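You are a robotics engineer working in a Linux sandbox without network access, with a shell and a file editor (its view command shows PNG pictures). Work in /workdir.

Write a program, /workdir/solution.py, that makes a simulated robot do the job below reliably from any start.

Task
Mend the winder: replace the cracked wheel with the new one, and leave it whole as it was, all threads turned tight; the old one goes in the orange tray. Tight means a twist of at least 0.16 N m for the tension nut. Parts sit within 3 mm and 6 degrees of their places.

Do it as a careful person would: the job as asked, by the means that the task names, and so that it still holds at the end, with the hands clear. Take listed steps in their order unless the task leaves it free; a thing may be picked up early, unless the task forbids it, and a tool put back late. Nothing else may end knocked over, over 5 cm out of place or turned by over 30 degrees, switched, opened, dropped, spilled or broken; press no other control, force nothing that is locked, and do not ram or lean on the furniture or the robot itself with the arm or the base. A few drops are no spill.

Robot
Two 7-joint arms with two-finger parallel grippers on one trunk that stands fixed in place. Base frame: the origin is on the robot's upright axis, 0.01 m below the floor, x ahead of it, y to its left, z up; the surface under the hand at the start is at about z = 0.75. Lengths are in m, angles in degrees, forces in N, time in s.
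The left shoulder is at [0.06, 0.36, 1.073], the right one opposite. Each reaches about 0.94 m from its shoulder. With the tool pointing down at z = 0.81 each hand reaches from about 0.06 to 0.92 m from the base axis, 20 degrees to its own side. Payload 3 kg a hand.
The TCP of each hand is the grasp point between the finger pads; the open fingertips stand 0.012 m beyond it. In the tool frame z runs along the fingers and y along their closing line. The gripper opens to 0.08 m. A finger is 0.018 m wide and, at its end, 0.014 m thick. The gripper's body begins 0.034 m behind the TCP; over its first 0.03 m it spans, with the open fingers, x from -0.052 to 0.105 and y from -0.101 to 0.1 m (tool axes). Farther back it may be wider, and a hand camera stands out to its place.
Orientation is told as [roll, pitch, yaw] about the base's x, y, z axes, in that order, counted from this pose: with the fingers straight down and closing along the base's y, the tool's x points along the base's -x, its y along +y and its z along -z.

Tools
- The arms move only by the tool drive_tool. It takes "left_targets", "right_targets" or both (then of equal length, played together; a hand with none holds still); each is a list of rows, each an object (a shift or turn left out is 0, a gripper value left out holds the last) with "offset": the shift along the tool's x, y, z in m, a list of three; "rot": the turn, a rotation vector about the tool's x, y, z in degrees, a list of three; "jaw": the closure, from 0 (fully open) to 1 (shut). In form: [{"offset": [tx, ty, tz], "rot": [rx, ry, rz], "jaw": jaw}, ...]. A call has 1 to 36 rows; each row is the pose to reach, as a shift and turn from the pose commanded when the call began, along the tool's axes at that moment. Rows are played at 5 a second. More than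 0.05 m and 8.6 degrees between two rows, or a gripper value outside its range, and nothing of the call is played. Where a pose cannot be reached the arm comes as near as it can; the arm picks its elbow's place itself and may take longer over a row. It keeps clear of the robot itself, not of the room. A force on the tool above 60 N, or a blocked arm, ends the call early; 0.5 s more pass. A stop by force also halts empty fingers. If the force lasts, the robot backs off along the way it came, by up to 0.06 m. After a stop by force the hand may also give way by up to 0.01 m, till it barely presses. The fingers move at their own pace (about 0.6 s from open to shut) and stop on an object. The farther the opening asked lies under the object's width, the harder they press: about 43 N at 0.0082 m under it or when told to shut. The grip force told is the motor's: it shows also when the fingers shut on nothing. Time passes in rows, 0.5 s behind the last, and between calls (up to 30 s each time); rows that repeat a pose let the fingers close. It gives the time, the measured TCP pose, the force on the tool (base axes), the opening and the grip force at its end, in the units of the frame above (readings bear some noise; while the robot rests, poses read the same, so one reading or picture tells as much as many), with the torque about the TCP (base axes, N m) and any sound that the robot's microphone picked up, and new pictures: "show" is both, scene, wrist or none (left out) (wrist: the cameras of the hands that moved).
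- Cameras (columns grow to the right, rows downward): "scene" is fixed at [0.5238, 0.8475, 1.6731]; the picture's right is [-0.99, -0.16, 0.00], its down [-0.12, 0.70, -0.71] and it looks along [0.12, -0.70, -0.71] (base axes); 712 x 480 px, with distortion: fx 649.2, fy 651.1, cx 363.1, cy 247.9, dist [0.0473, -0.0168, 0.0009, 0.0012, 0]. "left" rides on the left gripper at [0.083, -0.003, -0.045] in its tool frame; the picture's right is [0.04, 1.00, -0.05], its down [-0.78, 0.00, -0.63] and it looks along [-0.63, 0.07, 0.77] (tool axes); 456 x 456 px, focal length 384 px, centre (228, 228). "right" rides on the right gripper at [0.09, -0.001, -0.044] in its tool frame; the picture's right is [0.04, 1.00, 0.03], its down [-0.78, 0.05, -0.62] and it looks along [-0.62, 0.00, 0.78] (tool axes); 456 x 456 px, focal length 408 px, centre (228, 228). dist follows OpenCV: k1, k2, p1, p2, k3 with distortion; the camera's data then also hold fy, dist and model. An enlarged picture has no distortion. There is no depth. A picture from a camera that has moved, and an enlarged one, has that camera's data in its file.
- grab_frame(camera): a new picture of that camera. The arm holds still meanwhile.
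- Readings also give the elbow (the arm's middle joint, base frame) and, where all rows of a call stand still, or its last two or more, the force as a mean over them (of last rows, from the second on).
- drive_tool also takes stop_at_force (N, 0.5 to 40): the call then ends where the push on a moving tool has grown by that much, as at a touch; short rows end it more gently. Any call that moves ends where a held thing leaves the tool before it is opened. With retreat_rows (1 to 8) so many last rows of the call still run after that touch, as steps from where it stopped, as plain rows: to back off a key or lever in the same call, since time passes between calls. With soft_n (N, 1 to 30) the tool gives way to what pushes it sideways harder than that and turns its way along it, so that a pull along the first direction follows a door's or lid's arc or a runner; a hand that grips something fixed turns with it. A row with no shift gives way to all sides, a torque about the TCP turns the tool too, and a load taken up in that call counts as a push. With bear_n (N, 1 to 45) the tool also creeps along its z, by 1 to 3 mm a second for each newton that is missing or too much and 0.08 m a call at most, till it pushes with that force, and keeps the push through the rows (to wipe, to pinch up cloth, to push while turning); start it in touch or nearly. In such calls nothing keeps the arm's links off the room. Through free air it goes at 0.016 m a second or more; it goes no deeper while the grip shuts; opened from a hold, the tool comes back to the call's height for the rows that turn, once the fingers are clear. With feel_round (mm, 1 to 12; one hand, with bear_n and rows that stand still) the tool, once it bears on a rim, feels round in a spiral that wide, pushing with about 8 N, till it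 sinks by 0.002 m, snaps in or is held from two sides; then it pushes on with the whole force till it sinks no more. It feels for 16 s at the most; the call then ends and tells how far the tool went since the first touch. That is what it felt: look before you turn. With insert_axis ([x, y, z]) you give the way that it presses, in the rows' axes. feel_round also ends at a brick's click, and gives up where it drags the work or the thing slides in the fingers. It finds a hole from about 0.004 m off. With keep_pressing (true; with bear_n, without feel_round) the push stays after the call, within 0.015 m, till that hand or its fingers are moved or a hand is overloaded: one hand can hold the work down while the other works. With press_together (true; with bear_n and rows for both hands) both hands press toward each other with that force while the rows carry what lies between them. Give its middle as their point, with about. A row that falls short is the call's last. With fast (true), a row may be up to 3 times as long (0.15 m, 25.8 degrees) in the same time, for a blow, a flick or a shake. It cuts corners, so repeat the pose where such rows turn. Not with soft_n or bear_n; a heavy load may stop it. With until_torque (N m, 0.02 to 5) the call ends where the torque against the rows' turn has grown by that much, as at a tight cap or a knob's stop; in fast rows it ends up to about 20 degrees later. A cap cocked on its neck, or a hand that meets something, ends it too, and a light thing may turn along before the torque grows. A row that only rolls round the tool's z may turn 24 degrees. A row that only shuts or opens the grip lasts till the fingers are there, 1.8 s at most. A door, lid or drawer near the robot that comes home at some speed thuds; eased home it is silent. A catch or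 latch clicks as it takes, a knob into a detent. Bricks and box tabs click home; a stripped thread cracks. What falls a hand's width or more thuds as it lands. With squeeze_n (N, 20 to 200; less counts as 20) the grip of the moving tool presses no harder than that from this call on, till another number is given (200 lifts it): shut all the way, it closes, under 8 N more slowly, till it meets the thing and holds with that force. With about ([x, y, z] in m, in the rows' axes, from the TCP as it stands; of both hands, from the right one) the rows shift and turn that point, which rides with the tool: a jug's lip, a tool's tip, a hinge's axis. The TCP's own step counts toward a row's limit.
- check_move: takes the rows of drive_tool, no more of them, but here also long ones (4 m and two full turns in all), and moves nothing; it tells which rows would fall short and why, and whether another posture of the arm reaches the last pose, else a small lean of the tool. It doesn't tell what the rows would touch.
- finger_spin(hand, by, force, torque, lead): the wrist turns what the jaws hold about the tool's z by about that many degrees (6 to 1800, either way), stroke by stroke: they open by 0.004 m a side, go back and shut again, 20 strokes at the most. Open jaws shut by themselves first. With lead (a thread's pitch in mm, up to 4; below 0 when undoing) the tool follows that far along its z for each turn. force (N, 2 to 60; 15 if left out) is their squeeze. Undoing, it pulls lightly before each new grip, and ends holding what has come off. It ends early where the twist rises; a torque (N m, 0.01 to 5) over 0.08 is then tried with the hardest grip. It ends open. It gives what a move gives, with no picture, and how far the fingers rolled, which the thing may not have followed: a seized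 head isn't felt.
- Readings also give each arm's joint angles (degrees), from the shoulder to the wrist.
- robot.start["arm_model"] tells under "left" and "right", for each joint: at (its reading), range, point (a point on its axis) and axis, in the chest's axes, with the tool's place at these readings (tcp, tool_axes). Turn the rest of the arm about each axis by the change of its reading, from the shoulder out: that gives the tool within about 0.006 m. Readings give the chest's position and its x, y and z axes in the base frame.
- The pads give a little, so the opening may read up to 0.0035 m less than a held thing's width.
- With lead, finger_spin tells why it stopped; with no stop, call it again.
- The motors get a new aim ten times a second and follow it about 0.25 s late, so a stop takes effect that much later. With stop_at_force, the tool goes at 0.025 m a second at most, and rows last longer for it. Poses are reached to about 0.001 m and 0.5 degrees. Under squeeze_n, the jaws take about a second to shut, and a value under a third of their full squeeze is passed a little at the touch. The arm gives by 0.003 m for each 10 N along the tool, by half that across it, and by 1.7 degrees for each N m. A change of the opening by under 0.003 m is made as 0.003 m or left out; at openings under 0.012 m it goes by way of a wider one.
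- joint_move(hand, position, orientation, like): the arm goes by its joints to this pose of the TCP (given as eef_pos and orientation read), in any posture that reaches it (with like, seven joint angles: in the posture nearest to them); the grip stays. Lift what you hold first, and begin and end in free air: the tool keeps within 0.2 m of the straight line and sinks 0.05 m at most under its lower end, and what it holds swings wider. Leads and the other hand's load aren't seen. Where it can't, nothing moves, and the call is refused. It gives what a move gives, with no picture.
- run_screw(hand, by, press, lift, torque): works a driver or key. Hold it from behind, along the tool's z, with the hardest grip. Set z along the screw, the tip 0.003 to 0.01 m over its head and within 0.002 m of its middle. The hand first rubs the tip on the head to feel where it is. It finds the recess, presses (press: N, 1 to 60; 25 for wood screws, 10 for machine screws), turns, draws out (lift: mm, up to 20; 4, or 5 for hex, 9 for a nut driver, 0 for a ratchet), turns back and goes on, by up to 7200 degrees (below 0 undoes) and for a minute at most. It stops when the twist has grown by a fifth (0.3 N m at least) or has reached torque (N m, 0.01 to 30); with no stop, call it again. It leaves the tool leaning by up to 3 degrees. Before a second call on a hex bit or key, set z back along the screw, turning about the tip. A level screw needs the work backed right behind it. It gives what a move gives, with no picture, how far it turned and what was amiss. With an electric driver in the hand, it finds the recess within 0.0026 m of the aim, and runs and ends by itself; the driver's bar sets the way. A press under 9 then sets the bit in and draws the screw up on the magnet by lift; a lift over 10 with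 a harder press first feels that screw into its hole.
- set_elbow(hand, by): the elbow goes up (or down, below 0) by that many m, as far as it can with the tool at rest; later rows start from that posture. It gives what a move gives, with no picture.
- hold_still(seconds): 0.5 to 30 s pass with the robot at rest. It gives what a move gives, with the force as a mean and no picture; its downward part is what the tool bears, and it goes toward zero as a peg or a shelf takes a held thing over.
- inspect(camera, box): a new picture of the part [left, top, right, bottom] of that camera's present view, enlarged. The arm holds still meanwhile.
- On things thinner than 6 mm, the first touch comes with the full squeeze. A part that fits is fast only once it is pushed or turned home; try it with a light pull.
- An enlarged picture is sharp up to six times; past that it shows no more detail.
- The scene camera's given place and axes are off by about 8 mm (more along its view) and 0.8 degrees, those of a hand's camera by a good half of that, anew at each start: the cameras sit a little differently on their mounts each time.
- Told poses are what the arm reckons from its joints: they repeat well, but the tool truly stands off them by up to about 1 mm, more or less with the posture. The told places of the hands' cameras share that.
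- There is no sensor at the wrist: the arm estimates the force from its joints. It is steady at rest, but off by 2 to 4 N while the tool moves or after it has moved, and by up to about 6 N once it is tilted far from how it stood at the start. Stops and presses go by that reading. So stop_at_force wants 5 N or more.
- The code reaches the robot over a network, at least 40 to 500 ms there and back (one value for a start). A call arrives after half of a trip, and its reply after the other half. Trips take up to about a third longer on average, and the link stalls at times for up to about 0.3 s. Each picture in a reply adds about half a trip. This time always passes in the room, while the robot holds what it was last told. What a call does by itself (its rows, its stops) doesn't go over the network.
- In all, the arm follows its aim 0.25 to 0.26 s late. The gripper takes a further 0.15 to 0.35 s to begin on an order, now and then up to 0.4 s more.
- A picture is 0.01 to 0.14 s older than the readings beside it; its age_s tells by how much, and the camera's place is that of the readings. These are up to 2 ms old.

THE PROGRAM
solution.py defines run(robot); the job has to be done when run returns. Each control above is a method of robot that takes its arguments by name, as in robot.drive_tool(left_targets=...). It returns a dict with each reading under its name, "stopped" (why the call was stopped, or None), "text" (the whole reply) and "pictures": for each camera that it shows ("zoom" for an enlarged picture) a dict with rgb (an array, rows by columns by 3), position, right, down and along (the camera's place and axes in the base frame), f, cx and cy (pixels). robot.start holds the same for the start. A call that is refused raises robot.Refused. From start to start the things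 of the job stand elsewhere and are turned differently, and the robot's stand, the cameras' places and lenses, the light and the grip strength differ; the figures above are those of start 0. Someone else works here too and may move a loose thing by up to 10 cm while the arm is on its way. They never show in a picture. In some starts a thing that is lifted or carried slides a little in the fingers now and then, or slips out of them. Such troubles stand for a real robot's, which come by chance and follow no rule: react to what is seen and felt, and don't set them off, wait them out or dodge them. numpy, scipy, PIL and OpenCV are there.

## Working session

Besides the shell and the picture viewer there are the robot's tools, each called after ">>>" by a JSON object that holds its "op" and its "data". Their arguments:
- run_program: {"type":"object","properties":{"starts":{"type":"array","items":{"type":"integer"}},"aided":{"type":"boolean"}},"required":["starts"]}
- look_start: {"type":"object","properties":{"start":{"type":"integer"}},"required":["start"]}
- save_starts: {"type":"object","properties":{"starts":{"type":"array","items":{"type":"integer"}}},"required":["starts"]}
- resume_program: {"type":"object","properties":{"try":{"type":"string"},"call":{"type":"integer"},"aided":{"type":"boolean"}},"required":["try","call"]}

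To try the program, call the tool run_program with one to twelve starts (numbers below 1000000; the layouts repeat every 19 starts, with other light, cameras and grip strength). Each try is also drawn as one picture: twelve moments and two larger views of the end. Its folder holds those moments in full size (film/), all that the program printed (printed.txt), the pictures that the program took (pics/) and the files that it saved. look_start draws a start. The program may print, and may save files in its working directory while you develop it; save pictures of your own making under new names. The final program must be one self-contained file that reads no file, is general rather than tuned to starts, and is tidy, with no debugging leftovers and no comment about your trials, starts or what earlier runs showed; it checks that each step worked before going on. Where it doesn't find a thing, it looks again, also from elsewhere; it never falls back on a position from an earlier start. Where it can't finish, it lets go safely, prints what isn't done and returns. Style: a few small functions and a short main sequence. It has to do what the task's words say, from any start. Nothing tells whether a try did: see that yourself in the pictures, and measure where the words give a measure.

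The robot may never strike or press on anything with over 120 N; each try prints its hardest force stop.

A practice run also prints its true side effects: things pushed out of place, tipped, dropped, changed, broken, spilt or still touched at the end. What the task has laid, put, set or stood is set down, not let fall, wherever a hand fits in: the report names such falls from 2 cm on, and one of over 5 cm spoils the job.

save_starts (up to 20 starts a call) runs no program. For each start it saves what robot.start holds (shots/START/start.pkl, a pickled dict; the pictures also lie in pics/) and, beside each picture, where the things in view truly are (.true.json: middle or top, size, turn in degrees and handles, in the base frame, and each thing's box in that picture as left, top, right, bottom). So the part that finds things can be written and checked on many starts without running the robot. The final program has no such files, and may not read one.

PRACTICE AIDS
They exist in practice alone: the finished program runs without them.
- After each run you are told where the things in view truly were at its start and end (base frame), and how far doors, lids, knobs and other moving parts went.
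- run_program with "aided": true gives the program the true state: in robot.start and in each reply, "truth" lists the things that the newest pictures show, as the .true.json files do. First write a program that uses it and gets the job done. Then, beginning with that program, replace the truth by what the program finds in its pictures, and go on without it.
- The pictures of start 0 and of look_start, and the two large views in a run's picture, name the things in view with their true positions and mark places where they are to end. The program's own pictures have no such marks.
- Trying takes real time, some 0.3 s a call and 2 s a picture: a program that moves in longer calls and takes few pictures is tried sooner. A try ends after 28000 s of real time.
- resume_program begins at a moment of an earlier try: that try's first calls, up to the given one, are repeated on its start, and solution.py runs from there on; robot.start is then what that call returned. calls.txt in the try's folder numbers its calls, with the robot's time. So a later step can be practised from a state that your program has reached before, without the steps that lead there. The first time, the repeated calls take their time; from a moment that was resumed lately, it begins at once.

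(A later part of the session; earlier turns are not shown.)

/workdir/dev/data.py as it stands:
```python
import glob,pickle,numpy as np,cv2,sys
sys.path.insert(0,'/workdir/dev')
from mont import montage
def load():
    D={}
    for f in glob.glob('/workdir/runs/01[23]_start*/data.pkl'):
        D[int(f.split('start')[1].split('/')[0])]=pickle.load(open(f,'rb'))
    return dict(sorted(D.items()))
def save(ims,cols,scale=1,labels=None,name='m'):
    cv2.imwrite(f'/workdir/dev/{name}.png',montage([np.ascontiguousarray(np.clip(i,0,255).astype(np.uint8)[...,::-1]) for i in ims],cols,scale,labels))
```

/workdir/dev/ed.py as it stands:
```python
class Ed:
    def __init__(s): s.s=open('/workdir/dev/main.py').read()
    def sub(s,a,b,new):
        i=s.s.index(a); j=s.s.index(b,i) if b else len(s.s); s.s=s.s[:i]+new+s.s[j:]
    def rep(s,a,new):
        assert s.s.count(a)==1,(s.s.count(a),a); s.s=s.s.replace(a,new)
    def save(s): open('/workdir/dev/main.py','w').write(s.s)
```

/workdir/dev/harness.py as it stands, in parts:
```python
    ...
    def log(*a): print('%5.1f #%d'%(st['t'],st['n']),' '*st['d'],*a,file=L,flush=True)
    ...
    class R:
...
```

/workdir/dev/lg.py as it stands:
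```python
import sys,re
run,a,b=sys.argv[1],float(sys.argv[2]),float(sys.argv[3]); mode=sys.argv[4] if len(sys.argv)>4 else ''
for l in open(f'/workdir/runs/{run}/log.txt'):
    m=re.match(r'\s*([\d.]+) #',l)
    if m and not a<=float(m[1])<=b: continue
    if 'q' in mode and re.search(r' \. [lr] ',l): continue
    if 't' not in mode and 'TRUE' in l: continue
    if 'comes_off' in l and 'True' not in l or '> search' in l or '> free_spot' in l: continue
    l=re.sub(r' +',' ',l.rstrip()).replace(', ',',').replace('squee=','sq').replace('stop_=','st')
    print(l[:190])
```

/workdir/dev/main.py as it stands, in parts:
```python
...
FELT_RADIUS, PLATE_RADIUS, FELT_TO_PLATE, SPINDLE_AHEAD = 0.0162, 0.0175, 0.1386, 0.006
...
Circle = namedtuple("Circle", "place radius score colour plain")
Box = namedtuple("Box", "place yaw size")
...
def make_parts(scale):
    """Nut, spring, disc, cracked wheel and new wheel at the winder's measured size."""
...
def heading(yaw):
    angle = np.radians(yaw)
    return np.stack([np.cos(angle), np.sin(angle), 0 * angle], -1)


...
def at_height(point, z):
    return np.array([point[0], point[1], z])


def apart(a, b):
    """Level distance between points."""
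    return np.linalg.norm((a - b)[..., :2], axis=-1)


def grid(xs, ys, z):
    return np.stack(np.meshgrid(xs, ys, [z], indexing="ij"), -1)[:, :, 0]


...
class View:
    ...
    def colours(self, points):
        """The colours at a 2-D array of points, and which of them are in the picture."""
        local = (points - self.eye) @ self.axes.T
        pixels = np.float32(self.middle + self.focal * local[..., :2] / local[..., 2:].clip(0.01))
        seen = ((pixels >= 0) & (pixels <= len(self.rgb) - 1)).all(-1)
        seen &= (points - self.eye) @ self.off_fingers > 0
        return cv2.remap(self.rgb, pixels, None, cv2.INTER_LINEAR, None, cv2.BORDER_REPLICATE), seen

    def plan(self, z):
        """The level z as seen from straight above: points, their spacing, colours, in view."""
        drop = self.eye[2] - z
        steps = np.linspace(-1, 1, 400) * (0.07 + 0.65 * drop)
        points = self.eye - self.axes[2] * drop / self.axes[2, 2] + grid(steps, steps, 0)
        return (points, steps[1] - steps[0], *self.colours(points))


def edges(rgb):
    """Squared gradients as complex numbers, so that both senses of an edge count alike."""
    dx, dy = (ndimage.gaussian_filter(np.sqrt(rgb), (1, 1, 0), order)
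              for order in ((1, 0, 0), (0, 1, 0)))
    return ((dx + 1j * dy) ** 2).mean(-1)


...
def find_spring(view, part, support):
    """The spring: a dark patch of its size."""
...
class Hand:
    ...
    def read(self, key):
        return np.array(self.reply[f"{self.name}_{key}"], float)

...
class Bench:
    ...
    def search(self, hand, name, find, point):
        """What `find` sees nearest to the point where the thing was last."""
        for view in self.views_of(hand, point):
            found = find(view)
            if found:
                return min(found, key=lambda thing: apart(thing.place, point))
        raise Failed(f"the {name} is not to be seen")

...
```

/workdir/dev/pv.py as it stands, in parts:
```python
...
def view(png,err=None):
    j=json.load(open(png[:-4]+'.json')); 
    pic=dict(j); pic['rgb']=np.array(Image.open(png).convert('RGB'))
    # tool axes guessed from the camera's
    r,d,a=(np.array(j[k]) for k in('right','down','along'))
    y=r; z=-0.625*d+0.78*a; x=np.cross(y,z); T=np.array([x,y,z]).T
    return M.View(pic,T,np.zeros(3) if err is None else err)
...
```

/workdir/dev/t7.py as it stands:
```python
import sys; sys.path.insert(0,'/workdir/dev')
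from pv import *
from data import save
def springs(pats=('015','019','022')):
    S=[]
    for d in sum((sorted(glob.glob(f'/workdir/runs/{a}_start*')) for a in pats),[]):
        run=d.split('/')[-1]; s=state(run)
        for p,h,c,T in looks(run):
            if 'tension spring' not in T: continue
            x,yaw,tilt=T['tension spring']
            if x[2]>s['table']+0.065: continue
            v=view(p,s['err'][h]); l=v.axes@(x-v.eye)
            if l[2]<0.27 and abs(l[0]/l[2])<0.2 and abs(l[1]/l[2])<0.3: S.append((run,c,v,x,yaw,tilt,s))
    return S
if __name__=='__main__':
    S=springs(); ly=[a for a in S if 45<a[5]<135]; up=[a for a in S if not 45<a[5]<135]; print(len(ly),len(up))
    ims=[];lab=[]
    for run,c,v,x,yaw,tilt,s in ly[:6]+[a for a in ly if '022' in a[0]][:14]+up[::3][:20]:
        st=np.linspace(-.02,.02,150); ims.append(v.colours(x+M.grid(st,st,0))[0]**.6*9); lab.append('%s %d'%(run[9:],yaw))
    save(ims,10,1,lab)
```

```bash
cd /workdir; cat > dev/off.py <<'E'
"""spring offset from the winder axis over time"""
import sys,glob,re,numpy as np
for d in sorted(sum((glob.glob(f'/workdir/runs/{a}_start*') for a in sys.argv[1:]),[])):
    w=s=None; out=[]; on=False; last=None; ctx=''
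    for l in open(d+'/log.txt'):
        if '> fit' in l and 'spring' in l: on=True
        m=re.search(r'TRUE (bobbin winder|tension spring) (\[.*?\])',l)
        if m:
            if m[1][0]=='b': w=np.array(eval(m[2]))
            else: s=np.array(eval(m[2]))
        elif on and 'TRUE' not in l:
            if s is not None and abs(s[2]-w[2]-0.031)<0.005:
                o=round(1000*np.linalg.norm((s-w)[:2]),1)
                if o!=last: out.append('%s=%.1f'%(l.split('#')[0].strip().split('.')[0],o)); last=o
            for k in ('< fit','feel_=','< lower','> tighten'):
                if k in l: out.append(k.replace(' ',''))
    print(d.split('/')[-1],*out[:24])
E
python dev/off.py 019 022 | cut -c1-250
```

```text
019_start0 522=3.2 <lower 527=2.2 531=1.4 538=2.2 <fit 567=2.8 <lower 573=2.2 576=3.2 577=2.2 585=3.2 586=2.2 590=3.2 594=1.4 >tighten 599=2.2 641=1.4 651=2.2 663=2.8 664=2.2 >tighten 680=1.4 693=2.2
019_start1 466=2.2 <lower <fit 505=1.4 <lower 524=1.0 >tighten 539=1.4 543=1.0 560=0.0 586=1.4 >tighten >tighten 694=0.0 696=1.0 723=1.4 726=1.0 >tighten 735=1.4 759=2.2 760=1.4 766=2.2 767=1.4 772=2.2
019_start2 372=2.8 <lower 380=2.2 387=1.4 <fit <lower 437=1.0 449=0.0 449=1.0 452=1.4 485=2.2 487=1.4 502=2.2 553=2.0 >tighten 577=2.2 585=2.0 597=2.2 602=2.0 607=2.2 609=2.0 622=2.2 632=1.4 634=2.2
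019_start3 413=2.0 <lower 420=2.2 426=1.0 <fit <lower 448=1.4 454=1.0 >tighten 457=1.4 494=1.0 499=1.4 >tighten >tighten >tighten
019_start6 395=2.2 <lower 400=1.4 402=2.0 403=1.0 408=1.4 410=2.2 <fit <lower >tighten 504=1.4 >tighten 556=2.2 >tighten >tighten 652=1.4 >tighten 732=2.2 >tighten 785=1.4 819=2.2 832=1.4 837=2.2 >tighten
019_start7 394=1.0 <lower 402=0.0 408=1.4 <fit 431=1.0 <lower >tighten >tighten >tighten 638=0.0 643=1.0 >tighten >tighten
019_start8 471=2.2 <lower 480=2.0 486=1.0 <fit feel_= <lower 599=0.0 629=1.0 642=1.4 >tighten 731=1.0 <lower 790=1.4 >tighten <lower 1124=1.0 >tighten 1242=2.2 feel_= <lower >tighten <lower 1581=3.2
019_start9 454=2.8 <lower 461=2.0 <fit feel_= 498=1.0 <lower 516=2.0 535=2.2 581=1.4 >tighten
022_start10 553=2.0 <lower <fit <lower 649=1.0 >tighten
022_start11 489=2.0 <lower 503=1.0 <fit feel_= 538=3.6 <lower 547=3.2 554=3.6 570=3.2 594=2.2 599=2.8 616=2.2 621=2.8 639=2.2 642=2.8 645=3.6 657=3.2 659=2.2 666=3.2 679=2.2 687=3.2 722=2.2 730=3.6
022_start12 428=1.4 <lower 443=1.0 <fit 474=1.4 <lower 528=1.0 543=1.4 555=1.0 >tighten 591=1.4 609=1.0 628=0.0 681=1.0 >tighten
022_start13
022_start14 390=2.0 <lower 397=1.0 403=0.0 <fit <lower 434=1.0 465=1.4 482=1.0 489=0.0 503=1.0 510=0.0 >tighten >tighten 628=1.0 634=0.0 >tighten 687=1.0 >tighten 692=0.0 692=1.0
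022_start15 436=2.8 <lower 444=1.0 <fit feel_= <lower 495=0.0 496=1.0 496=0.0 504=1.0 646=0.0 >tighten 656=1.0
022_start16 418=2.8 <lower 426=1.4 432=1.0 <fit feel_= 472=0.0 feel_= <lower feel_= 531=1.0 feel_= 554=1.4 <lower <lower 609=2.0 620=1.4 >tighten 675=2.2 >tighten >tighten 742=1.0 >tighten 791=1.4
022_start18 413=2.8 <lower 420=2.0 426=1.0 <fit feel_= <lower 475=2.0 549=1.0 566=1.4 >tighten 591=1.0 601=1.4 613=1.0 621=1.4 651=1.0 >tighten >tighten >tighten >tighten
022_start19 feel_= 624=12.5 625=11.7 625=12.5 <lower 630=11.4 631=11.2 633=11.4 633=12.2 <fit 647=11.2 648=16.0
022_start21 476=2.8 <lower 484=2.0 <fit <lower 534=1.0 >tighten
022_start27 404=2.0 <lower 410=1.0 415=2.2 <fit feel_= 459=1.4 <lower 469=2.2 470=1.4 475=2.2 479=1.4 493=1.0 500=1.4 517=2.2 522=2.0 541=1.0 543=2.0 630=2.2 >tighten 634=2.0
022_start39 511=1.4 <lower 519=2.0 526=1.0 <fit feel_= feel_= <lower >tighten >tighten 649=1.4 >tighten >tighten >tighten >tighten
```

```bash
cd /workdir; python dev/lg.py 022_start11 515 548 t | cut -c1-200; cat > dev/aim.py <<'E'
"""aim errors when lowering on the spindle"""
import sys,glob,re,numpy as np
np.set_printoptions(precision=1,suppress=True,sign=' ',floatmode='fixed')
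for d in sorted(sum((glob.glob(f'/workdir/runs/{a}_start*') for a in sys.argv[1:]),[])):
    L=open(d+'/log.txt').read().split('\n'); T={}; k=0
    for i,l in enumerate(L):
        m=re.search(r'TRUE \w+ (\w+) (\[.*?\])',l)
        if m and 'old' not in l and 'crack' not in l: T[m[1]]=np.array(eval(m[2]))[:2]
        m=re.search(r'< search \(\[ *(\S+) +(\S+)',l)
        if m: est=np.array([float(m[1]),float(m[2])])
        m=re.search(r'> lower_on_spindle +\w+ (\w+)',l)
        if m: part=m[1]; k=2
        m=re.search(r' \. [lr] .*?(\S+) (\S+) h(\S+) (\[.*?\])',l)
        if m and k:
            k-=1
            if k==1: hov=np.array([float(m[1]),float(m[2])]); yaw=np.radians(eval(m[4])[2]); R=np.array([[np.cos(yaw),np.sin(yaw)],[-np.sin(yaw),np.cos(yaw)]])
            else:
                tcp=np.array([float(m[1]),float(m[2])]); sp=[x for x in L[i+1:i+8] if 'feel_=' in x]
                print(d.split('start')[-1],part[:4],'part-tcp',R@(T[part]-hov)*1e3,'axis-est',R@(T['winder']-est)*1e3,'tcp-est',R@(tcp-est)*1e3, ('SPIRAL %s'%(R@np.array(eval(re.search(r'touch: (\[.*?\])',sp[0])[1]))[:2]*1e3) if 'touch: ' in sp[0] else 'SPIRAL') if sp else '')
E
python dev/aim.py 022
```

```text
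516.6 #286 . r 22 st6 0.7871 -0.1751 h0.0138 [0.0,-0.2,89.3] F [3.3,-0.8,-2.0] Mz 0.02 w 0.04 0.0
518.4 #287 . r 1 sq30 0.7871 -0.1751 h0.0137 [0.0,-0.2,89.3] F [3.2,-0.8,-2.0] Mz 0.02 w 0.0268 27.2
518.4 #287 TRUE tension nut [0.787,-0.174,0.738] 14.0 0 [0.73,0.745]
520.4 #288 . r 7 0.7872 -0.1748 h0.1453 [0.0,-0.2,89.3] F [2.2,-0.4,-2.3] Mz 0.04 w 0.0268 27.1
520.4 #288 TRUE tension nut [0.787,-0.174,0.869] 14.0 0 [0.862,0.877]
520.4 #288 < pick_up right
520.4 #288 > screw_on right nut[ 0.7873 -0.175 0.7297]
523.6 #289 . r 13 0.6930 -0.0033 h0.2045 [0.0,-0.1,-4.8] F [1.3,-1.0,-2.3] Mz -0.06 w 0.0268 28.1
523.6 #289 TRUE tension nut [0.694,-0.004,0.929] -80.0 0 [0.921,0.936]
523.6 #290 < search ([ 0.7228 -0.0058 0.7751] -5.075 [0.0908 0.1917])
523.6 #290 > lower_on_spindle right nut[ 0.7873 -0.175 0.7297] 73.12 0.09981
526.6 #291 . r 11 0.7229 -0.0065 h0.1452 [0.2,0.0,72.5] F [1.7,-0.2,-1.1] Mz 0.02 w 0.0268 27.3
526.6 #291 TRUE tension nut [0.723,-0.006,0.869] -2.0 0 [0.861,0.877]
530.9 #292 . r 24 st6 0.7230 -0.0055 h0.1148 [0.2,0.0,73.0] F [0.7,-1.9,-1.0] Mz 0.06 w 0.0268 27.6 TOUCH
530.9 #292 TRUE tension nut [0.724,-0.005,0.839] -2.0 0 [0.831,0.847]
537.8 #293 . r 3 bear_=5 feel_=5 0.7205 -0.0068 h0.1122 [0.1,-0.2,72.8] F [3.3,-1.4,-0.2] Mz -0.03 w 0.027 27.6 the right tool went since the first touch: [-0.0029,-0.0016,-0.0026] stopped i
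537.8 #293 TRUE bobbin winder [0.721,-0.008,0.781] -90.0 0 [0.73,0.831]
537.8 #293 TRUE new wheel [0.72,-0.008,0.788] 85.0 0 [0.782,0.795]
537.8 #293 TRUE pressure disc [0.721,-0.008,0.799] -89.0 0 [0.795,0.803]
537.8 #293 TRUE tension spring [0.719,-0.005,0.812] -78.0 0 [0.803,0.821]
537.8 #293 TRUE tension nut [0.721,-0.008,0.836] 2.0 0 [0.828,0.844]
538.7 #294 . r 2 0.7206 -0.0068 h0.1122 [0.1,-0.1,72.8] F [2.6,-1.3,-2.8] Mz -0.03 w 0.027 28.1
540.0 #295 . r 7 st6 0.7206 -0.0068 h0.1122 [0.1,-0.1,72.8] F [1.9,-1.5,-1.0] Mz -0.03 w 0.027 28.1 TOUCH
540.0 #295 < lower_on_spindle True
541.2 #296 . r 3 bear_=15 0.7206 -0.0068 h0.1121 [-0.1,-0.2,72.8] F [-7.2,-6.0,16.6] Mz -0.04 w 0.027 27.7
547.2 #297 . r 27 until=0.28 0.7207 -0.0075 h0.1115 [0.0,-0.4,-62.0] F [-2.7,-5.3,12.0] Mz -0.15 w 0.0268 27.8
547.2 #297 TRUE tension spring [0.72,-0.005,0.812] -78.0 0 [0.803,0.821]
547.2 #297 TRUE tension nut [0.721,-0.008,0.836] -134.0 0 [0.828,0.843]
10 whee part-tcp [ 0.1  0.1] axis-est [ 1.0 -1.8] tcp-est [ 0.6 -0.1] SPIRAL [ 0.3 -1.0]
10 disc part-tcp [-0.1  0.1] axis-est [ 0.9 -1.9] tcp-est [ 0.1  0.3] SPIRAL [-0.2 -1.5]
10 spri part-tcp [ 0.3 -0.1] axis-est [ 0.7 -1.6] tcp-est [ 0.1  0.4] 
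10 nut part-tcp [-0.4  0.1] axis-est [-1.8 -1.0] tcp-est [-0.4  0.2] 
11 whee part-tcp [-0.2 -0.6] axis-est [ 0.4 -2.0] tcp-est [-0.1 -0.3] 
11 disc part-tcp [ 0.6 -0.9] axis-est [ 0.5 -2.0] tcp-est [ 0.1 -0.4] 
11 spri part-tcp [ 0.2 -0.4] axis-est [ 0.5 -2.1] tcp-est [ 0.3  0.7] 
11 nut part-tcp [ 0.5  0.1] axis-est [-2.0 -0.9] tcp-est [ 0.3 -0.1] SPIRAL [-2.4  2.3]
12 whee part-tcp [ 0.8 -0.5] axis-est [ 0.3 -1.5] tcp-est [ 0.3 -0.3] SPIRAL [-0.3 -0.3]
12 disc part-tcp [ 0.7 -0.7] axis-est [-0.1 -1.5] tcp-est [ 0.0 -0.8] 
12 spri part-tcp [ 1.3 -0.1] axis-est [ 0.2 -1.5] tcp-est [ 0.7  0.1] 
12 nut part-tcp [ 0.6 -0.5] axis-est [-0.8 -1.4] tcp-est [-0.6 -1.0] 
14 whee part-tcp [-0.2 -0.0] axis-est [-0.4 -2.2] tcp-est [ 0.3 -0.8] 
14 disc part-tcp [-0.9 -0.2] axis-est [ 0.8 -1.9] tcp-est [ 0.9 -0.6] 
14 spri part-tcp [ 0.4  0.0] axis-est [ 0.2 -1.0] tcp-est [ 1.4 -0.3] 
14 nut part-tcp [ 0.8  0.2] axis-est [ 0.1 -1.0] tcp-est [ 0.1  0.3] 
15 whee part-tcp [ 0.5 -0.4] axis-est [-0.3 -2.0] tcp-est [ 0.3 -0.5] SPIRAL [-0.4 -0.5]
15 disc part-tcp [ 1.4 -0.8] axis-est [-0.1 -1.5] tcp-est [-0.1 -0.8] SPIRAL [-0.8 -1.1]
15 spri part-tcp [ 1.2 -0.4] axis-est [-0.1 -2.0] tcp-est [ 0.4  0.5] 
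15 nut part-tcp [ 1.5 -0.2] axis-est [-2.0 -0.4] tcp-est [-0.2 -0.6] SPIRAL [-4.2  0.4]
16 whee part-tcp [-0.0 -0.6] axis-est [ 0.9 -1.2] tcp-est [ 0.6 -0.5] 
16 disc part-tcp [ 0.1 -0.4] axis-est [ 0.6 -1.1] tcp-est [ 0.2 -0.3] 
16 spri part-tcp [ 2.6 -0.1] axis-est [ 0.7 -1.5] tcp-est [ 1.1 -0.5] 
16 nut part-tcp [ 1.0 -0.6] axis-est [-0.6 -1.4] tcp-est [-0.2 -0.1] SPIRAL [-0.8  0.3]
16 nut part-tcp [ 0.5 -0.4] axis-est [-0.9 -1.2] tcp-est [ 0.1  0.4] SPIRAL [-0.2  0.2]
16 nut part-tcp [ 0.8 -0.6] axis-est [-0.3 -1.4] tcp-est [-0.3 -0.7] 
18 whee part-tcp [-0.0 -0.2] axis-est [ 0.6 -2.9] tcp-est [ 0.2 -0.8] SPIRAL [-0.0 -0.3]
18 disc part-tcp [ 0.1 -0.7] axis-est [ 0.7 -3.0] tcp-est [ 0.1 -0.7] SPIRAL [ 0.3 -0.8]
18 spri part-tcp [ 3.1 -0.4] axis-est [ 0.6 -2.1] tcp-est [-0.2  0.2] 
18 nut part-tcp [ 0.6 -0.8] axis-est [-1.2 -1.6] tcp-est [ 0.2 -0.0] SPIRAL [-0.9 -0.6]
19 whee part-tcp [ 1.3 -0.3] axis-est [ 1.5 -1.3] tcp-est [ 0.2 -0.2] SPIRAL [ 0.1 -0.6]
19 disc part-tcp [ 1.3  0.0] axis-est [ 1.6 -0.8] tcp-est [ 0.4 -0.2] 
19 spri part-tcp [ 1.9  0.2] axis-est [ 1.4 -0.9] tcp-est [ 0.3  0.7] SPIRAL [ 0.8  2.5]
21 whee part-tcp [ 1.0  0.5] axis-est [ 0.8 -1.3] tcp-est [-0.2 -0.6] SPIRAL [-1.3 -0.6]
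21 disc part-tcp [ 0.2 -0.3] axis-est [ 0.7 -1.1] tcp-est [ 0.5 -0.7] 
21 spri part-tcp [ 0.9  0.2] axis-est [ 0.5 -1.3] tcp-est [ 1.4  0.3] 
21 nut part-tcp [ 0.6  0.4] axis-est [ 0.7 -1.2] tcp-est [-0.2 -0.8] 
27 whee part-tcp [-0.6 -0.5] axis-est [-0.5 -1.3] tcp-est [ 0.7  0.1] SPIRAL [-0.4 -0.4]
27 disc part-tcp [-0.5 -0.3] axis-est [-0.6 -1.7] tcp-est [ 0.3 -0.7] SPIRAL [ 0.1 -0.3]
27 spri part-tcp [-0.1 -0.2] axis-est [-0.6 -1.7] tcp-est [ 0.2  0.1] 
27 nut part-tcp [ 1.8 -0.3] axis-est [-1.7  0.1] tcp-est [ 0.6 -0.6] SPIRAL [-3.5  0.5]
39 whee part-tcp [ 0.0  0.7] axis-est [ 0.5 -0.8] tcp-est [ 0.5 -0.1] SPIRAL [-0.3 -0.7]
39 disc part-tcp [ 0.0 -0.3] axis-est [ 0.5 -1.1] tcp-est [ 0.8 -0.1] SPIRAL [-0.7 -0.6]
39 spri part-tcp [ 0.6  0.3] axis-est [ 0.5 -0.9] tcp-est [ 0.4  0.4] 
39 nut part-tcp [ 2.0 -0.5] axis-est [-0.8 -0.2] tcp-est [ 0.2 -0.9] SPIRAL [-3.0  0.2]
```

```bash
cd /workdir; cat > dev/aim2.py <<'E'
"""spindle estimate against the truth, in the winder's frame"""
import sys,glob,re,numpy as np
np.set_printoptions(precision=1,suppress=True,sign=' ',floatmode='fixed')
A=[]
for d in sorted(sum((glob.glob(f'/workdir/runs/{a}_start*') for a in sys.argv[1:]),[])):
    L=open(d+'/log.txt').read().split('\n'); T={}; E=[]; W=[]; P=[]; on=False; hand=''
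    for i,l in enumerate(L):
        m=re.search(r'TRUE (\w+ \w+) (\[.*?\])',l)
        if m: T[m[1]]=np.array(eval(m[2]))[:2]
        if '< explore' in l: on=True
        if '< choose_hand' in l: hand=l.split()[-1]
        m=re.search(r'< search \(\[ *(\S+) +(\S+) +\S+ *\] (\S+) (\S)',l)
        if m and on:
            est=np.array([float(m[1]),float(m[2])])
            if m[4]=='[' and np.linalg.norm(est-T['bobbin winder'])<0.01:
                yaw=np.radians(float(m[3])); R=np.array([[np.cos(yaw),np.sin(yaw)],[-np.sin(yaw),np.cos(yaw)]]); W.append(R@(T['bobbin winder']-est)*1e3)
                E+=[R@(v-est)*1e3 for k,v in T.items() if 'winder' not in k and 'spring' not in k and np.linalg.norm(v-est)<0.005]
            elif m[4]!='[': P+=[(v-est)*1e3 for k,v in T.items() if 'spring' not in k and np.linalg.norm(v-est)<0.004]
    A.append(np.mean(E,0)); print(d.split('/')[-1].ljust(12),hand[0],'yaw %4.0f'%np.degrees(yaw),'winder',np.mean(W,0),'stack',A[-1],'parts',np.mean(P,0))
print(np.mean(A,0),np.std(A,0))
E
python dev/aim2.py 019 022
```

```text
019_start0   r yaw   29 winder [-0.2 -2.1] stack [-0.4 -1.8] parts [ 0.4 -0.6]
019_start1   r yaw  -20 winder [-0.1 -1.3] stack [-0.3 -0.9] parts [-0.8 -0.4]
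019_start2   l yaw   -3 winder [-0.2 -1.0] stack [ 0.1 -1.1] parts [ 0.1 -0.2]
019_start3   r yaw  -11 winder [ 0.2 -0.4] stack [ 0.1 -0.5] parts [ 0.1  0.6]
019_start6   l yaw    3 winder [ 0.1 -1.5] stack [ 0.2 -1.2] parts [ 0.1 -0.0]
019_start7   l yaw   56 winder [ 0.2 -1.1] stack [ 0.1 -0.8] parts [ 0.0  0.7]
019_start8   r yaw    6 winder [-0.3 -1.3] stack [ 0.2 -1.4] parts [-0.1  0.0]
019_start9   r yaw   -6 winder [ 0.3 -1.4] stack [ 0.5 -1.2] parts [ 1.0  0.7]
022_start10  r yaw  -24 winder [ 0.9 -1.7] stack [ 0.7 -1.7] parts [ 0.3 -0.6]
022_start11  r yaw   -5 winder [ 0.5 -1.9] stack [ 0.5 -1.5] parts [ 0.3 -0.3]
022_start12  r yaw   12 winder [ 0.0 -1.7] stack [ 0.1 -1.7] parts [ 0.5 -0.6]
022_start13  l yaw  -36 winder [ 0.2 -1.2] stack [ 0.0 -1.1] parts [-1.2  1.6]
022_start14  l yaw  -28 winder [ 0.2 -1.6] stack [ 0.2 -1.3] parts [-0.7 -0.0]
022_start15  r yaw    4 winder [ 0.0 -2.0] stack [ 0.5 -2.0] parts [ 0.4 -1.2]
022_start16  r yaw   30 winder [ 0.7 -1.1] stack [ 0.7 -0.7] parts [-0.1  0.2]
022_start18  r yaw    5 winder [ 0.9 -2.3] stack [ 1.2 -2.0] parts [ 0.8 -0.2]
022_start19  r yaw   25 winder [ 0.8 -1.1] stack [ 1.0 -1.0] parts [ 0.1  0.1]
022_start21  l yaw   -0 winder [ 0.7 -1.2] stack [ 0.6 -1.1] parts [ 0.4 -0.1]
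022_start27  r yaw    8 winder [-0.7 -1.4] stack [-0.8 -1.2] parts [-1.1 -0.3]
022_start39  r yaw  -25 winder [ 0.4 -0.8] stack [ 0.4 -0.7] parts [ 0.3 -0.2]
[ 0.3 -1.2] [ 0.4  0.4]
```

```bash
cd /workdir; python dev/lg.py 022_start16 460 484 t | cut -c1-170;  python dev/lg.py 022_start16 520 550 t | cut -c1-170; python dev/lg.py 022_start16 585 604 t | cut -c1-170; tail -1 runs/022_start16/log.txt; for f in runs/0{19,22}_start*/log.txt; do grep -A8 "> lower_on_spindle.*nut" $f | grep -v TRUE | grep -A2 "> lower" | awk '/> lower/{e=$NF} /TOUCH/{for(i=1;i<=NF;i++) if($i ~ /^h0/){h=substr($i,2)}; s=(e+0.001)/0.1; hold=0.013*s; if(hold<0.0138)hold=0.0138; printf "%.1f ", (h-hold-e-0.001)*1000}'; done
```

```text
462.0 #234 . r 8 0.5533 -0.0009 h0.1446 [0.0,-0.1,81.0] F [0.2,-0.9,0.9] Mz -0.01 w 0.0277 33.5
462.0 #234 TRUE tension nut [0.554,0.0,0.869] 126.0 0 [0.861,0.877]
465.7 #235 . r 22 st6 0.5528 -0.0014 h0.1215 [0.0,-0.1,80.9] F [-0.2,-1.8,3.0] Mz 0.15 w 0.0277 33.0 TOUCH
465.7 #235 TRUE tension nut [0.553,0.0,0.846] 126.0 0 [0.838,0.854]
471.2 #236 . r 3 bear_=5 feel_=5 0.5528 -0.0022 h0.1185 [0.1,0.0,80.9] F [-0.6,-2.1,1.6] Mz -0.05 w 0.0277 32.7 the right tool went since the first touch: [-0.0004,-0.000
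471.2 #236 TRUE bobbin winder [0.553,-0.001,0.786] -55.0 0 [0.734,0.839]
471.2 #236 TRUE tension spring [0.553,-0.001,0.819] -56.0 0 [0.809,0.828]
471.2 #236 TRUE tension nut [0.553,-0.001,0.843] 126.0 0 [0.835,0.851]
472.4 #237 . r 2 0.5528 -0.0022 h0.1185 [0.1,0.0,80.9] F [-0.6,-2.2,-0.8] Mz -0.05 w 0.0277 33.4
473.8 #238 . r 9 st6 0.5531 -0.0019 h0.1185 [0.2,0.1,80.9] F [-0.5,-2.2,1.9] Mz -0.04 w 0.0277 32.6 TOUCH
478.7 #239 . r 3 bear_=5 feel_=5 0.5524 -0.0029 h0.1185 [0.1,-0.2,81.1] F [-0.1,-2.3,1.3] Mz -0.11 w 0.0277 32.7 the right tool went since the first touch: [-0.0006,-0.00
478.7 #239 TRUE bobbin winder [0.553,-0.002,0.786] -55.0 0 [0.734,0.839]
478.7 #239 TRUE tension spring [0.553,-0.002,0.819] -56.0 0 [0.809,0.828]
478.7 #239 TRUE tension nut [0.553,-0.002,0.843] 126.0 0 [0.835,0.851]
479.9 #240 . r 2 0.5526 -0.0028 h0.1195 [0.1,-0.2,81.1] F [0.3,-2.4,1.0] Mz -0.04 w 0.0277 32.7
479.9 #240 TRUE tension nut [0.553,-0.002,0.844] 126.0 0 [0.836,0.852]
481.1 #241 . r 9 st6 0.5525 -0.0029 h0.1185 [0.1,-0.2,81.1] F [-0.3,-2.0,1.2] Mz -0.1 w 0.0277 33.7 TOUCH
481.1 #241 TRUE tension nut [0.553,-0.002,0.843] 126.0 0 [0.835,0.851]
483.3 #242 . r 7 st9 0.5523 -0.0032 h0.1451 [-0.3,0.1,81.0] F [-0.4,-1.5,0.0] Mz -0.04 w 0.0277 32.9
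483.3 #242 TRUE tension nut [0.553,-0.002,0.87] 126.0 0 [0.862,0.878]
483.3 #242 < lower_on_spindle False
483.3 #242 < screw_on False
483.3 #242 > park right nut[0.6548 0.0589 0.7333] right
483.3 #242 < free_spot ([0.652 0.058 0.7333] (0.01496 215.2 0))
483.3 #242 > set_down right nut[0.6548 0.0589 0.7333] [0.652 0.058 0.7333] (0.01496 215.2 0)
521.6 #259 . r 8 0.5525 -0.0014 h0.1447 [-0.1,0.0,80.6] F [0.1,-1.9,3.3] Mz -0.03 w 0.0279 33.6
521.6 #259 TRUE tension nut [0.553,-0.001,0.872] 126.0 0 [0.864,0.88]
525.3 #260 . r 22 st6 0.5516 -0.0007 h0.1217 [-0.1,0.0,81.0] F [-0.2,-2.0,4.4] Mz 0.0 w 0.0277 33.0 TOUCH
525.3 #260 TRUE tension nut [0.552,0.0,0.846] 126.0 0 [0.838,0.854]
530.6 #261 . r 3 bear_=5 feel_=5 0.5517 -0.0012 h0.1190 [0.0,-0.3,80.4] F [-0.5,-1.2,3.9] Mz -0.02 w 0.0277 33.3 the right tool went since the first touch: [-0.0002,-0.00
530.6 #261 TRUE bobbin winder [0.552,-0.001,0.786] -55.0 0 [0.734,0.839]
530.6 #261 TRUE new wheel [0.552,-0.001,0.794] 110.0 0 [0.787,0.801]
530.6 #261 TRUE pressure disc [0.552,-0.001,0.805] -49.0 0 [0.801,0.809]
530.6 #261 TRUE tension spring [0.553,-0.001,0.819] -56.0 0 [0.809,0.828]
530.6 #261 TRUE tension nut [0.552,-0.001,0.843] 126.0 0 [0.835,0.851]
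531.8 #262 . r 2 0.5517 -0.0012 h0.1190 [0.2,-0.2,80.4] F [-0.4,-0.7,0.7] Mz 0.0 w 0.0277 32.9
533.2 #263 . r 9 st6 0.5517 -0.0012 h0.1190 [0.2,-0.2,80.4] F [-1.0,-1.0,3.9] Mz 0.0 w 0.0277 32.7 TOUCH
548.2 #264 . r 3 bear_=5 feel_=5 0.5469 -0.0023 h0.1188 [0.2,-0.3,79.8] F [0.7,-1.1,4.1] Mz -0.04 w 0.0277 33.1 the right tool went since the first touch: [-0.005,-0.0011
548.2 #264 TRUE bobbin winder [0.547,-0.002,0.786] -55.0 0 [0.734,0.839]
548.2 #264 TRUE new wheel [0.547,-0.002,0.794] 109.0 0 [0.787,0.801]
548.2 #264 TRUE pressure disc [0.547,-0.002,0.805] -49.0 0 [0.801,0.809]
548.2 #264 TRUE tension spring [0.548,-0.002,0.819] -57.0 0 [0.809,0.828]
548.2 #264 TRUE tension nut [0.547,-0.002,0.843] 125.0 0 [0.835,0.851]
549.4 #265 . r 2 0.5469 -0.0023 h0.1188 [0.2,-0.2,79.8] F [2.1,0.0,-1.6] Mz -0.07 w 0.0277 32.6
589.7 #283 . r 25 0.5259 -0.0158 h0.2052 [-0.3,0.2,31.4] F [0.0,-0.3,0.5] Mz -0.13 w 0.0279 32.5
589.7 #283 TRUE tension nut [0.527,-0.015,0.933] 76.0 0 [0.925,0.941]
589.7 #284 < search ([ 0.546 -0.0017 0.7804] 29.84 [0.0945 0.1994])
591.3 #285 . r 2 0.5203 -0.0163 h0.2052 [-0.2,-0.1,29.6] F [2.2,-0.3,-0.1] Mz -0.06 w 0.0279 33.1
591.3 #285 TRUE tension nut [0.521,-0.016,0.933] 75.0 0 [0.925,0.941]
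591.3 #286 < search ([ 0.5457 -0.0015 0.7804] 29.99 [0.0944 0.1992])
591.3 #286 > lower_on_spindle right nut[0.6534 0.0578 0.7333] 81.44 0.1037
594.1 #287 . r 8 0.5453 -0.0017 h0.1447 [-0.2,-0.2,81.4] F [-0.7,-1.1,1.7] Mz -0.05 w 0.0279 33.1
594.1 #287 TRUE tension nut [0.546,-0.001,0.872] 126.0 0 [0.865,0.88]
598.3 #288 . r 22 st6 0.5463 -0.0019 h0.1175 [0.2,0.2,81.3] F [-0.2,-0.8,1.6] Mz -0.07 w 0.0279 32.6 TOUCH
598.3 #288 TRUE tension nut [0.546,-0.001,0.845] 126.0 0 [0.837,0.853]
598.3 #288 < lower_on_spindle True
599.8 #289 . r 3 bear_=15 0.5462 -0.0020 h0.1152 [0.0,0.1,81.3] F [-2.4,-5.6,13.5] Mz -0.12 w 0.0279 33.1
599.8 #289 TRUE bobbin winder [0.547,-0.001,0.786] -56.0 0 [0.734,0.839]
599.8 #289 TRUE new wheel [0.547,-0.001,0.794] 109.0 0 [0.787,0.801]
599.8 #289 TRUE tension spring [0.547,-0.003,0.819] -57.0 0 [0.809,0.828]
599.8 #289 TRUE tension nut [0.547,-0.001,0.843] 127.0 0 [0.835,0.851]
926.0 #459  END cpu 10 table 0.7333 scale 1.047 [array([0., 0., 0.]), array([-0.0056,  0.0032,  0.0007])] ([ 0.5457 -0.0015  0.7804] 29.99 [0.0944 0.1992])
-1.2 0.2 -2.0 -1.3 0.7 3.0 3.2 -1.0 1.4 -2.1 1.1 1.3 
```

```bash
cd /workdir; cp dev/main.py dev/main_022.py; cat > /tmp/e.py <<'E'
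import sys; sys.path.insert(0,'/workdir/dev')
from ed import Ed
e=Ed()
# spindle offset
e.rep('FELT_RADIUS, PLATE_RADIUS, FELT_TO_PLATE, SPINDLE_AHEAD = 0.0162, 0.0175, 0.1386, 0.006\n',
      'FELT_RADIUS, PLATE_RADIUS, FELT_TO_PLATE = 0.0162, 0.0175, 0.1386\nSPINDLE_OFFSET = (-0.0059, -0.0012)     # from midway between these two, across and along\n')
e.rep('''                axis = (felt.place + plate.place) / 2 - SPINDLE_AHEAD * size * heading(yaw)
''','''                axis = (felt.place + plate.place) / 2 + SPINDLE_OFFSET @ level_axes(yaw) * size
''')
e.rep('''def bearing(vector):''','''def level_axes(yaw):
    return heading([yaw, yaw + 90])


def bearing(vector):''')
e.rep('heading(box.yaw + np.array([0, 90])).T','level_axes(box.yaw).T')
e.rep('slant = heading(yaw + np.array([0, 90])) @','slant = level_axes(yaw) @')
# spring axis
e.rep('"""The spring: a dark patch of its size."""','"""The spring: a dark patch of its size. If it lies, its axis runs across the coils\' stripes."""')
e.rep('''            found.append(Circle(at_height(middle, support + part.height), part.radius, 1, "dark", 0))
''','''            core = apart(points, at_height(middle, 0)) < 0.7 * part.radius
            axis = np.angle(edges(rgb)[core].sum(), deg=True) / 2
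            found.append(Box(at_height(middle, support + part.height), axis, size))
''')
e.save()
E
python /tmp/e.py; cat > dev/t8.py <<'E'
import sys; sys.path.insert(0,'/workdir/dev')
from t7 import *
from scipy import ndimage
S=springs(); ly=[a for a in S if 45<a[5]<135]
for run,c,v,x,yaw,tilt,s in ly[:20]:
    sp=M.make_parts(s['scale'])[1]; sup=s['table']+(0 if x[2]<s['table']+.02 else .045*s['scale']); out=[]; raw=v.rgb
    for blur in (0,1,1.5):
        v.rgb=(ndimage.gaussian_filter(raw,(blur,blur,0))+np.random.randn(*raw.shape)*2*blur).clip(0).astype('f')
        f=[b for b in M.find_spring(v,sp,sup) if M.apart(b.place,x)<.01]
        out.append('%5.0f d%.1f'%((f[0].yaw-yaw)%180-90,M.apart(f[0].place,x)*1e3) if f else '  none')
    r=x-v.eye; print(run,c,'dist %.2f slant %.0f rel %.0f'%(np.linalg.norm(r),np.degrees(np.arctan2(np.hypot(*r[:2]),-r[2])),(M.bearing(r)-yaw)%180-90),*out)
E
python dev/t8.py
```

```text
015_start17 130 dist 0.20 slant 26 rel 40    11 d0.2    20 d0.3    38 d0.6
015_start17 133 dist 0.15 slant 38 rel 39   none   none   none
015_start17 265 dist 0.21 slant 27 rel 5    23 d0.7    29 d0.7    32 d0.7
015_start17 268 dist 0.21 slant 26 rel 5    25 d0.8    34 d0.9    39 d0.9
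015_start17 271 dist 0.15 slant 38 rel 5   none   none   none
015_start17 293 dist 0.20 slant 26 rel 5    67 d0.3    70 d0.3    70 d0.4
015_start17 296 dist 0.15 slant 38 rel 5   none   none   none
015_start17 318 dist 0.20 slant 26 rel 3    42 d0.5    51 d0.5    54 d0.4
015_start17 321 dist 0.15 slant 38 rel 5   none   none   none
015_start17 343 dist 0.21 slant 26 rel 3    34 d0.4    45 d0.5    48 d0.6
015_start17 346 dist 0.15 slant 37 rel 3   none   none   none
015_start17 368 dist 0.20 slant 26 rel 5    61 d0.3    66 d0.5    68 d0.4
015_start17 371 dist 0.15 slant 37 rel 4   none   none   none
015_start17 393 dist 0.20 slant 26 rel 5    32 d0.1    40 d0.1    47 d0.3
015_start17 396 dist 0.15 slant 37 rel 4   none   none   none
015_start17 418 dist 0.20 slant 26 rel 4    51 d0.8    56 d0.7    57 d0.7
015_start17 421 dist 0.15 slant 37 rel 4   none   none   none
015_start17 443 dist 0.20 slant 26 rel 5    23 d0.9    32 d0.8    39 d0.5
015_start17 446 dist 0.15 slant 37 rel 4   none   none   none
015_start17 468 dist 0.20 slant 26 rel 4    32 d0.7    45 d0.6    51 d0.6
```

```bash
cd /workdir; cat > dev/t9.py <<'E'
import sys; sys.path.insert(0,'/workdir/dev')
from t7 import *
S=springs(('015',)); ly=[a for a in S if 45<a[5]<135]; ims=[]; lab=[]
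for run,c,v,x,yaw,tilt,s in ly[:16]:
    sp=M.make_parts(s['scale'])[1]
    points,cell,rgb,seen=v.plan(s['table']+sp.height/2)
    i,j=np.unravel_index(M.apart(points,x).argmin(),seen.shape)
    ims.append(rgb[i-20:i+20,j-20:j+20]); lab.append('%d %.1f'%(yaw,cell*1e3))
save(ims,8,4,lab)
E
python dev/t9.py
```

```text
(no output)
```

View /workdir/dev/m.png

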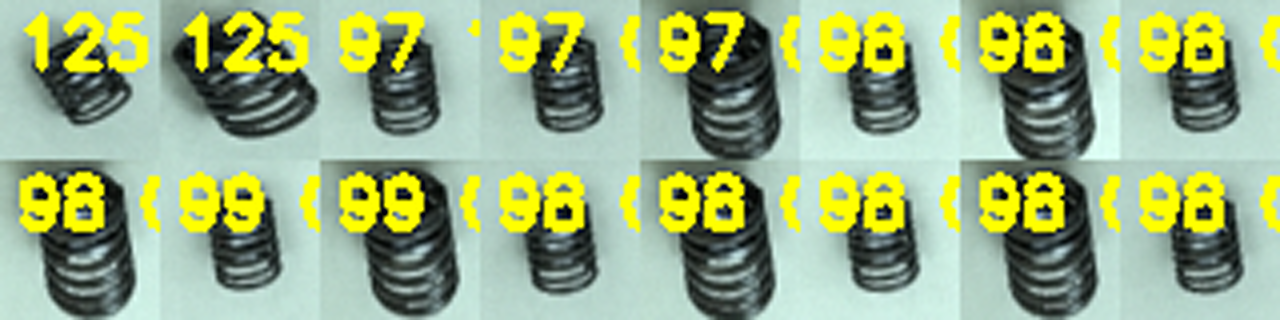

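```bash
cd /workdir; cat > dev/t8.py <<'E'
import sys; sys.path.insert(0,'/workdir/dev')
from t7 import *
from scipy import ndimage
def a1(view,middle):
    steps=np.linspace(-0.005,0.005,41)
    return np.angle(M.edges(view.colours(middle+M.grid(steps,steps,0))[0]).sum(),deg=True)/2
def a2(view,middle):
    steps=np.linspace(-0.006,0.006,49); yaws=np.arange(0,180,5)
    prof=[np.sqrt(view.colours(middle+M.grid(steps,steps*0.6,0)[...,:2]@M.level_axes(y))[0]).mean((1,2)) for y in yaws]
    return yaws[np.argmax(ndimage.gaussian_filter1d(prof,2,order=2).std(1))]
S=springs(); ly=[a for a in S if 45<a[5]<135]
for run,c,v,x,yaw,tilt,s in ly[:8]+[a for a in ly if '022' in a[0]][:9]:
    out=[]; raw=v.rgb
    for blur in (0,1,1.5):
        v.rgb=(ndimage.gaussian_filter(raw,(blur,blur,0))+np.random.randn(*raw.shape)*2*blur).clip(0).astype('f')
        out.append('| %4.0f %4.0f'%tuple((f(v,x)-yaw)%180-90 for f in (a1,a2)))
    r=x-v.eye; print(run,c,'dist %.2f slant %.0f rel %3.0f'%(np.linalg.norm(r),np.degrees(np.arctan2(np.hypot(*r[:2]),-r[2])),(M.bearing(r)-yaw)%180-90),*out)
E
python dev/t8.py
```

```text
015_start17 130 dist 0.20 slant 26 rel  40 |    0    0 |    0    0 |    3    0
015_start17 133 dist 0.15 slant 38 rel  39 |  -11  -10 |  -11  -10 |  -12  -10
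015_start17 265 dist 0.21 slant 27 rel   5 |    4    3 |   10    3 |   22    3
015_start17 268 dist 0.21 slant 26 rel   5 |    2   -2 |    8   -2 |   21   -2
015_start17 271 dist 0.15 slant 38 rel   5 |   -2    8 |    3    8 |   12    8
015_start17 293 dist 0.20 slant 26 rel   5 |    9    7 |   28    7 |   62    7
015_start17 296 dist 0.15 slant 38 rel   5 |    1   12 |    3   12 |    7   12
015_start17 318 dist 0.20 slant 26 rel   3 |    5    2 |   12    2 |   35    2
022_start19 301 dist 0.21 slant 23 rel -81 |    5    9 |    9    9 |   22    9
022_start19 304 dist 0.15 slant 34 rel -81 |    5    4 |    6    4 |    8    4
022_start19 325 dist 0.22 slant 27 rel  18 |   -1    1 |   -3    1 |   -3    1
022_start19 328 dist 0.21 slant 24 rel  31 |   -0    1 |   -3    1 |  -10   -4
022_start19 331 dist 0.15 slant 34 rel  31 |   -9   -4 |  -10   -4 |  -14   -4
022_start19 346 dist 0.21 slant 23 rel  75 |    2    3 |   12    3 |   64    3
022_start19 349 dist 0.15 slant 34 rel  75 |   -5   -7 |   -4    3 |   -5    3
022_start19 377 dist 0.16 slant 19 rel -58 |    5    5 |    5    5 |    6    5
022_start19 382 dist 0.18 slant 29 rel -24 |    8   10 |    6   10 |    6   10
```

```bash
cd /workdir; cat > dev/tq.py <<'E'
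import sys,glob,re
for d in sorted(sum((glob.glob(f'/workdir/runs/{a}_start*') for a in sys.argv[1:]),[])):
    s=open(d+'/log.txt').read()
    for m in re.finditer(r'> tighten \w+ nut (\S+)(.*?)< tighten (\w+)',s,re.S):
        if m[3]=='True':
            ys=[float(x) for x in re.findall(r'(\S+)\] F',m[2])]
            print(d.split('start')[-1],'idle %.2f'%float(m[1]),'turned %.0f'%((ys[0]-ys[-1])%360),*[round(100*float(x)) for x in re.findall(r'Mz (\S+)',m[2])])
E
python dev/tq.py 022
```

```text
10 idle 0.03 turned 3 -8 0 61 67
11 idle -0.06 turned 3 0 -2 -1 75 148
12 idle -0.18 turned 9 -25 -36 -33 4 14 47 40
14 idle 0.10 turned 3 9 10 49 88
15 idle 0.06 turned 7 7 8 30 26 31 49
16 idle -0.10 turned 13 12 -8 10 4 6 7 15 45 49
18 idle -0.01 turned 7 -5 -7 -5 19 58 83
21 idle -0.12 turned 11 -11 -13 28 18 -1 15 24 39
27 idle 0.05 turned 5 0 0 44 60 70
39 idle 0.26 turned 4 13 27 78 84 110
```

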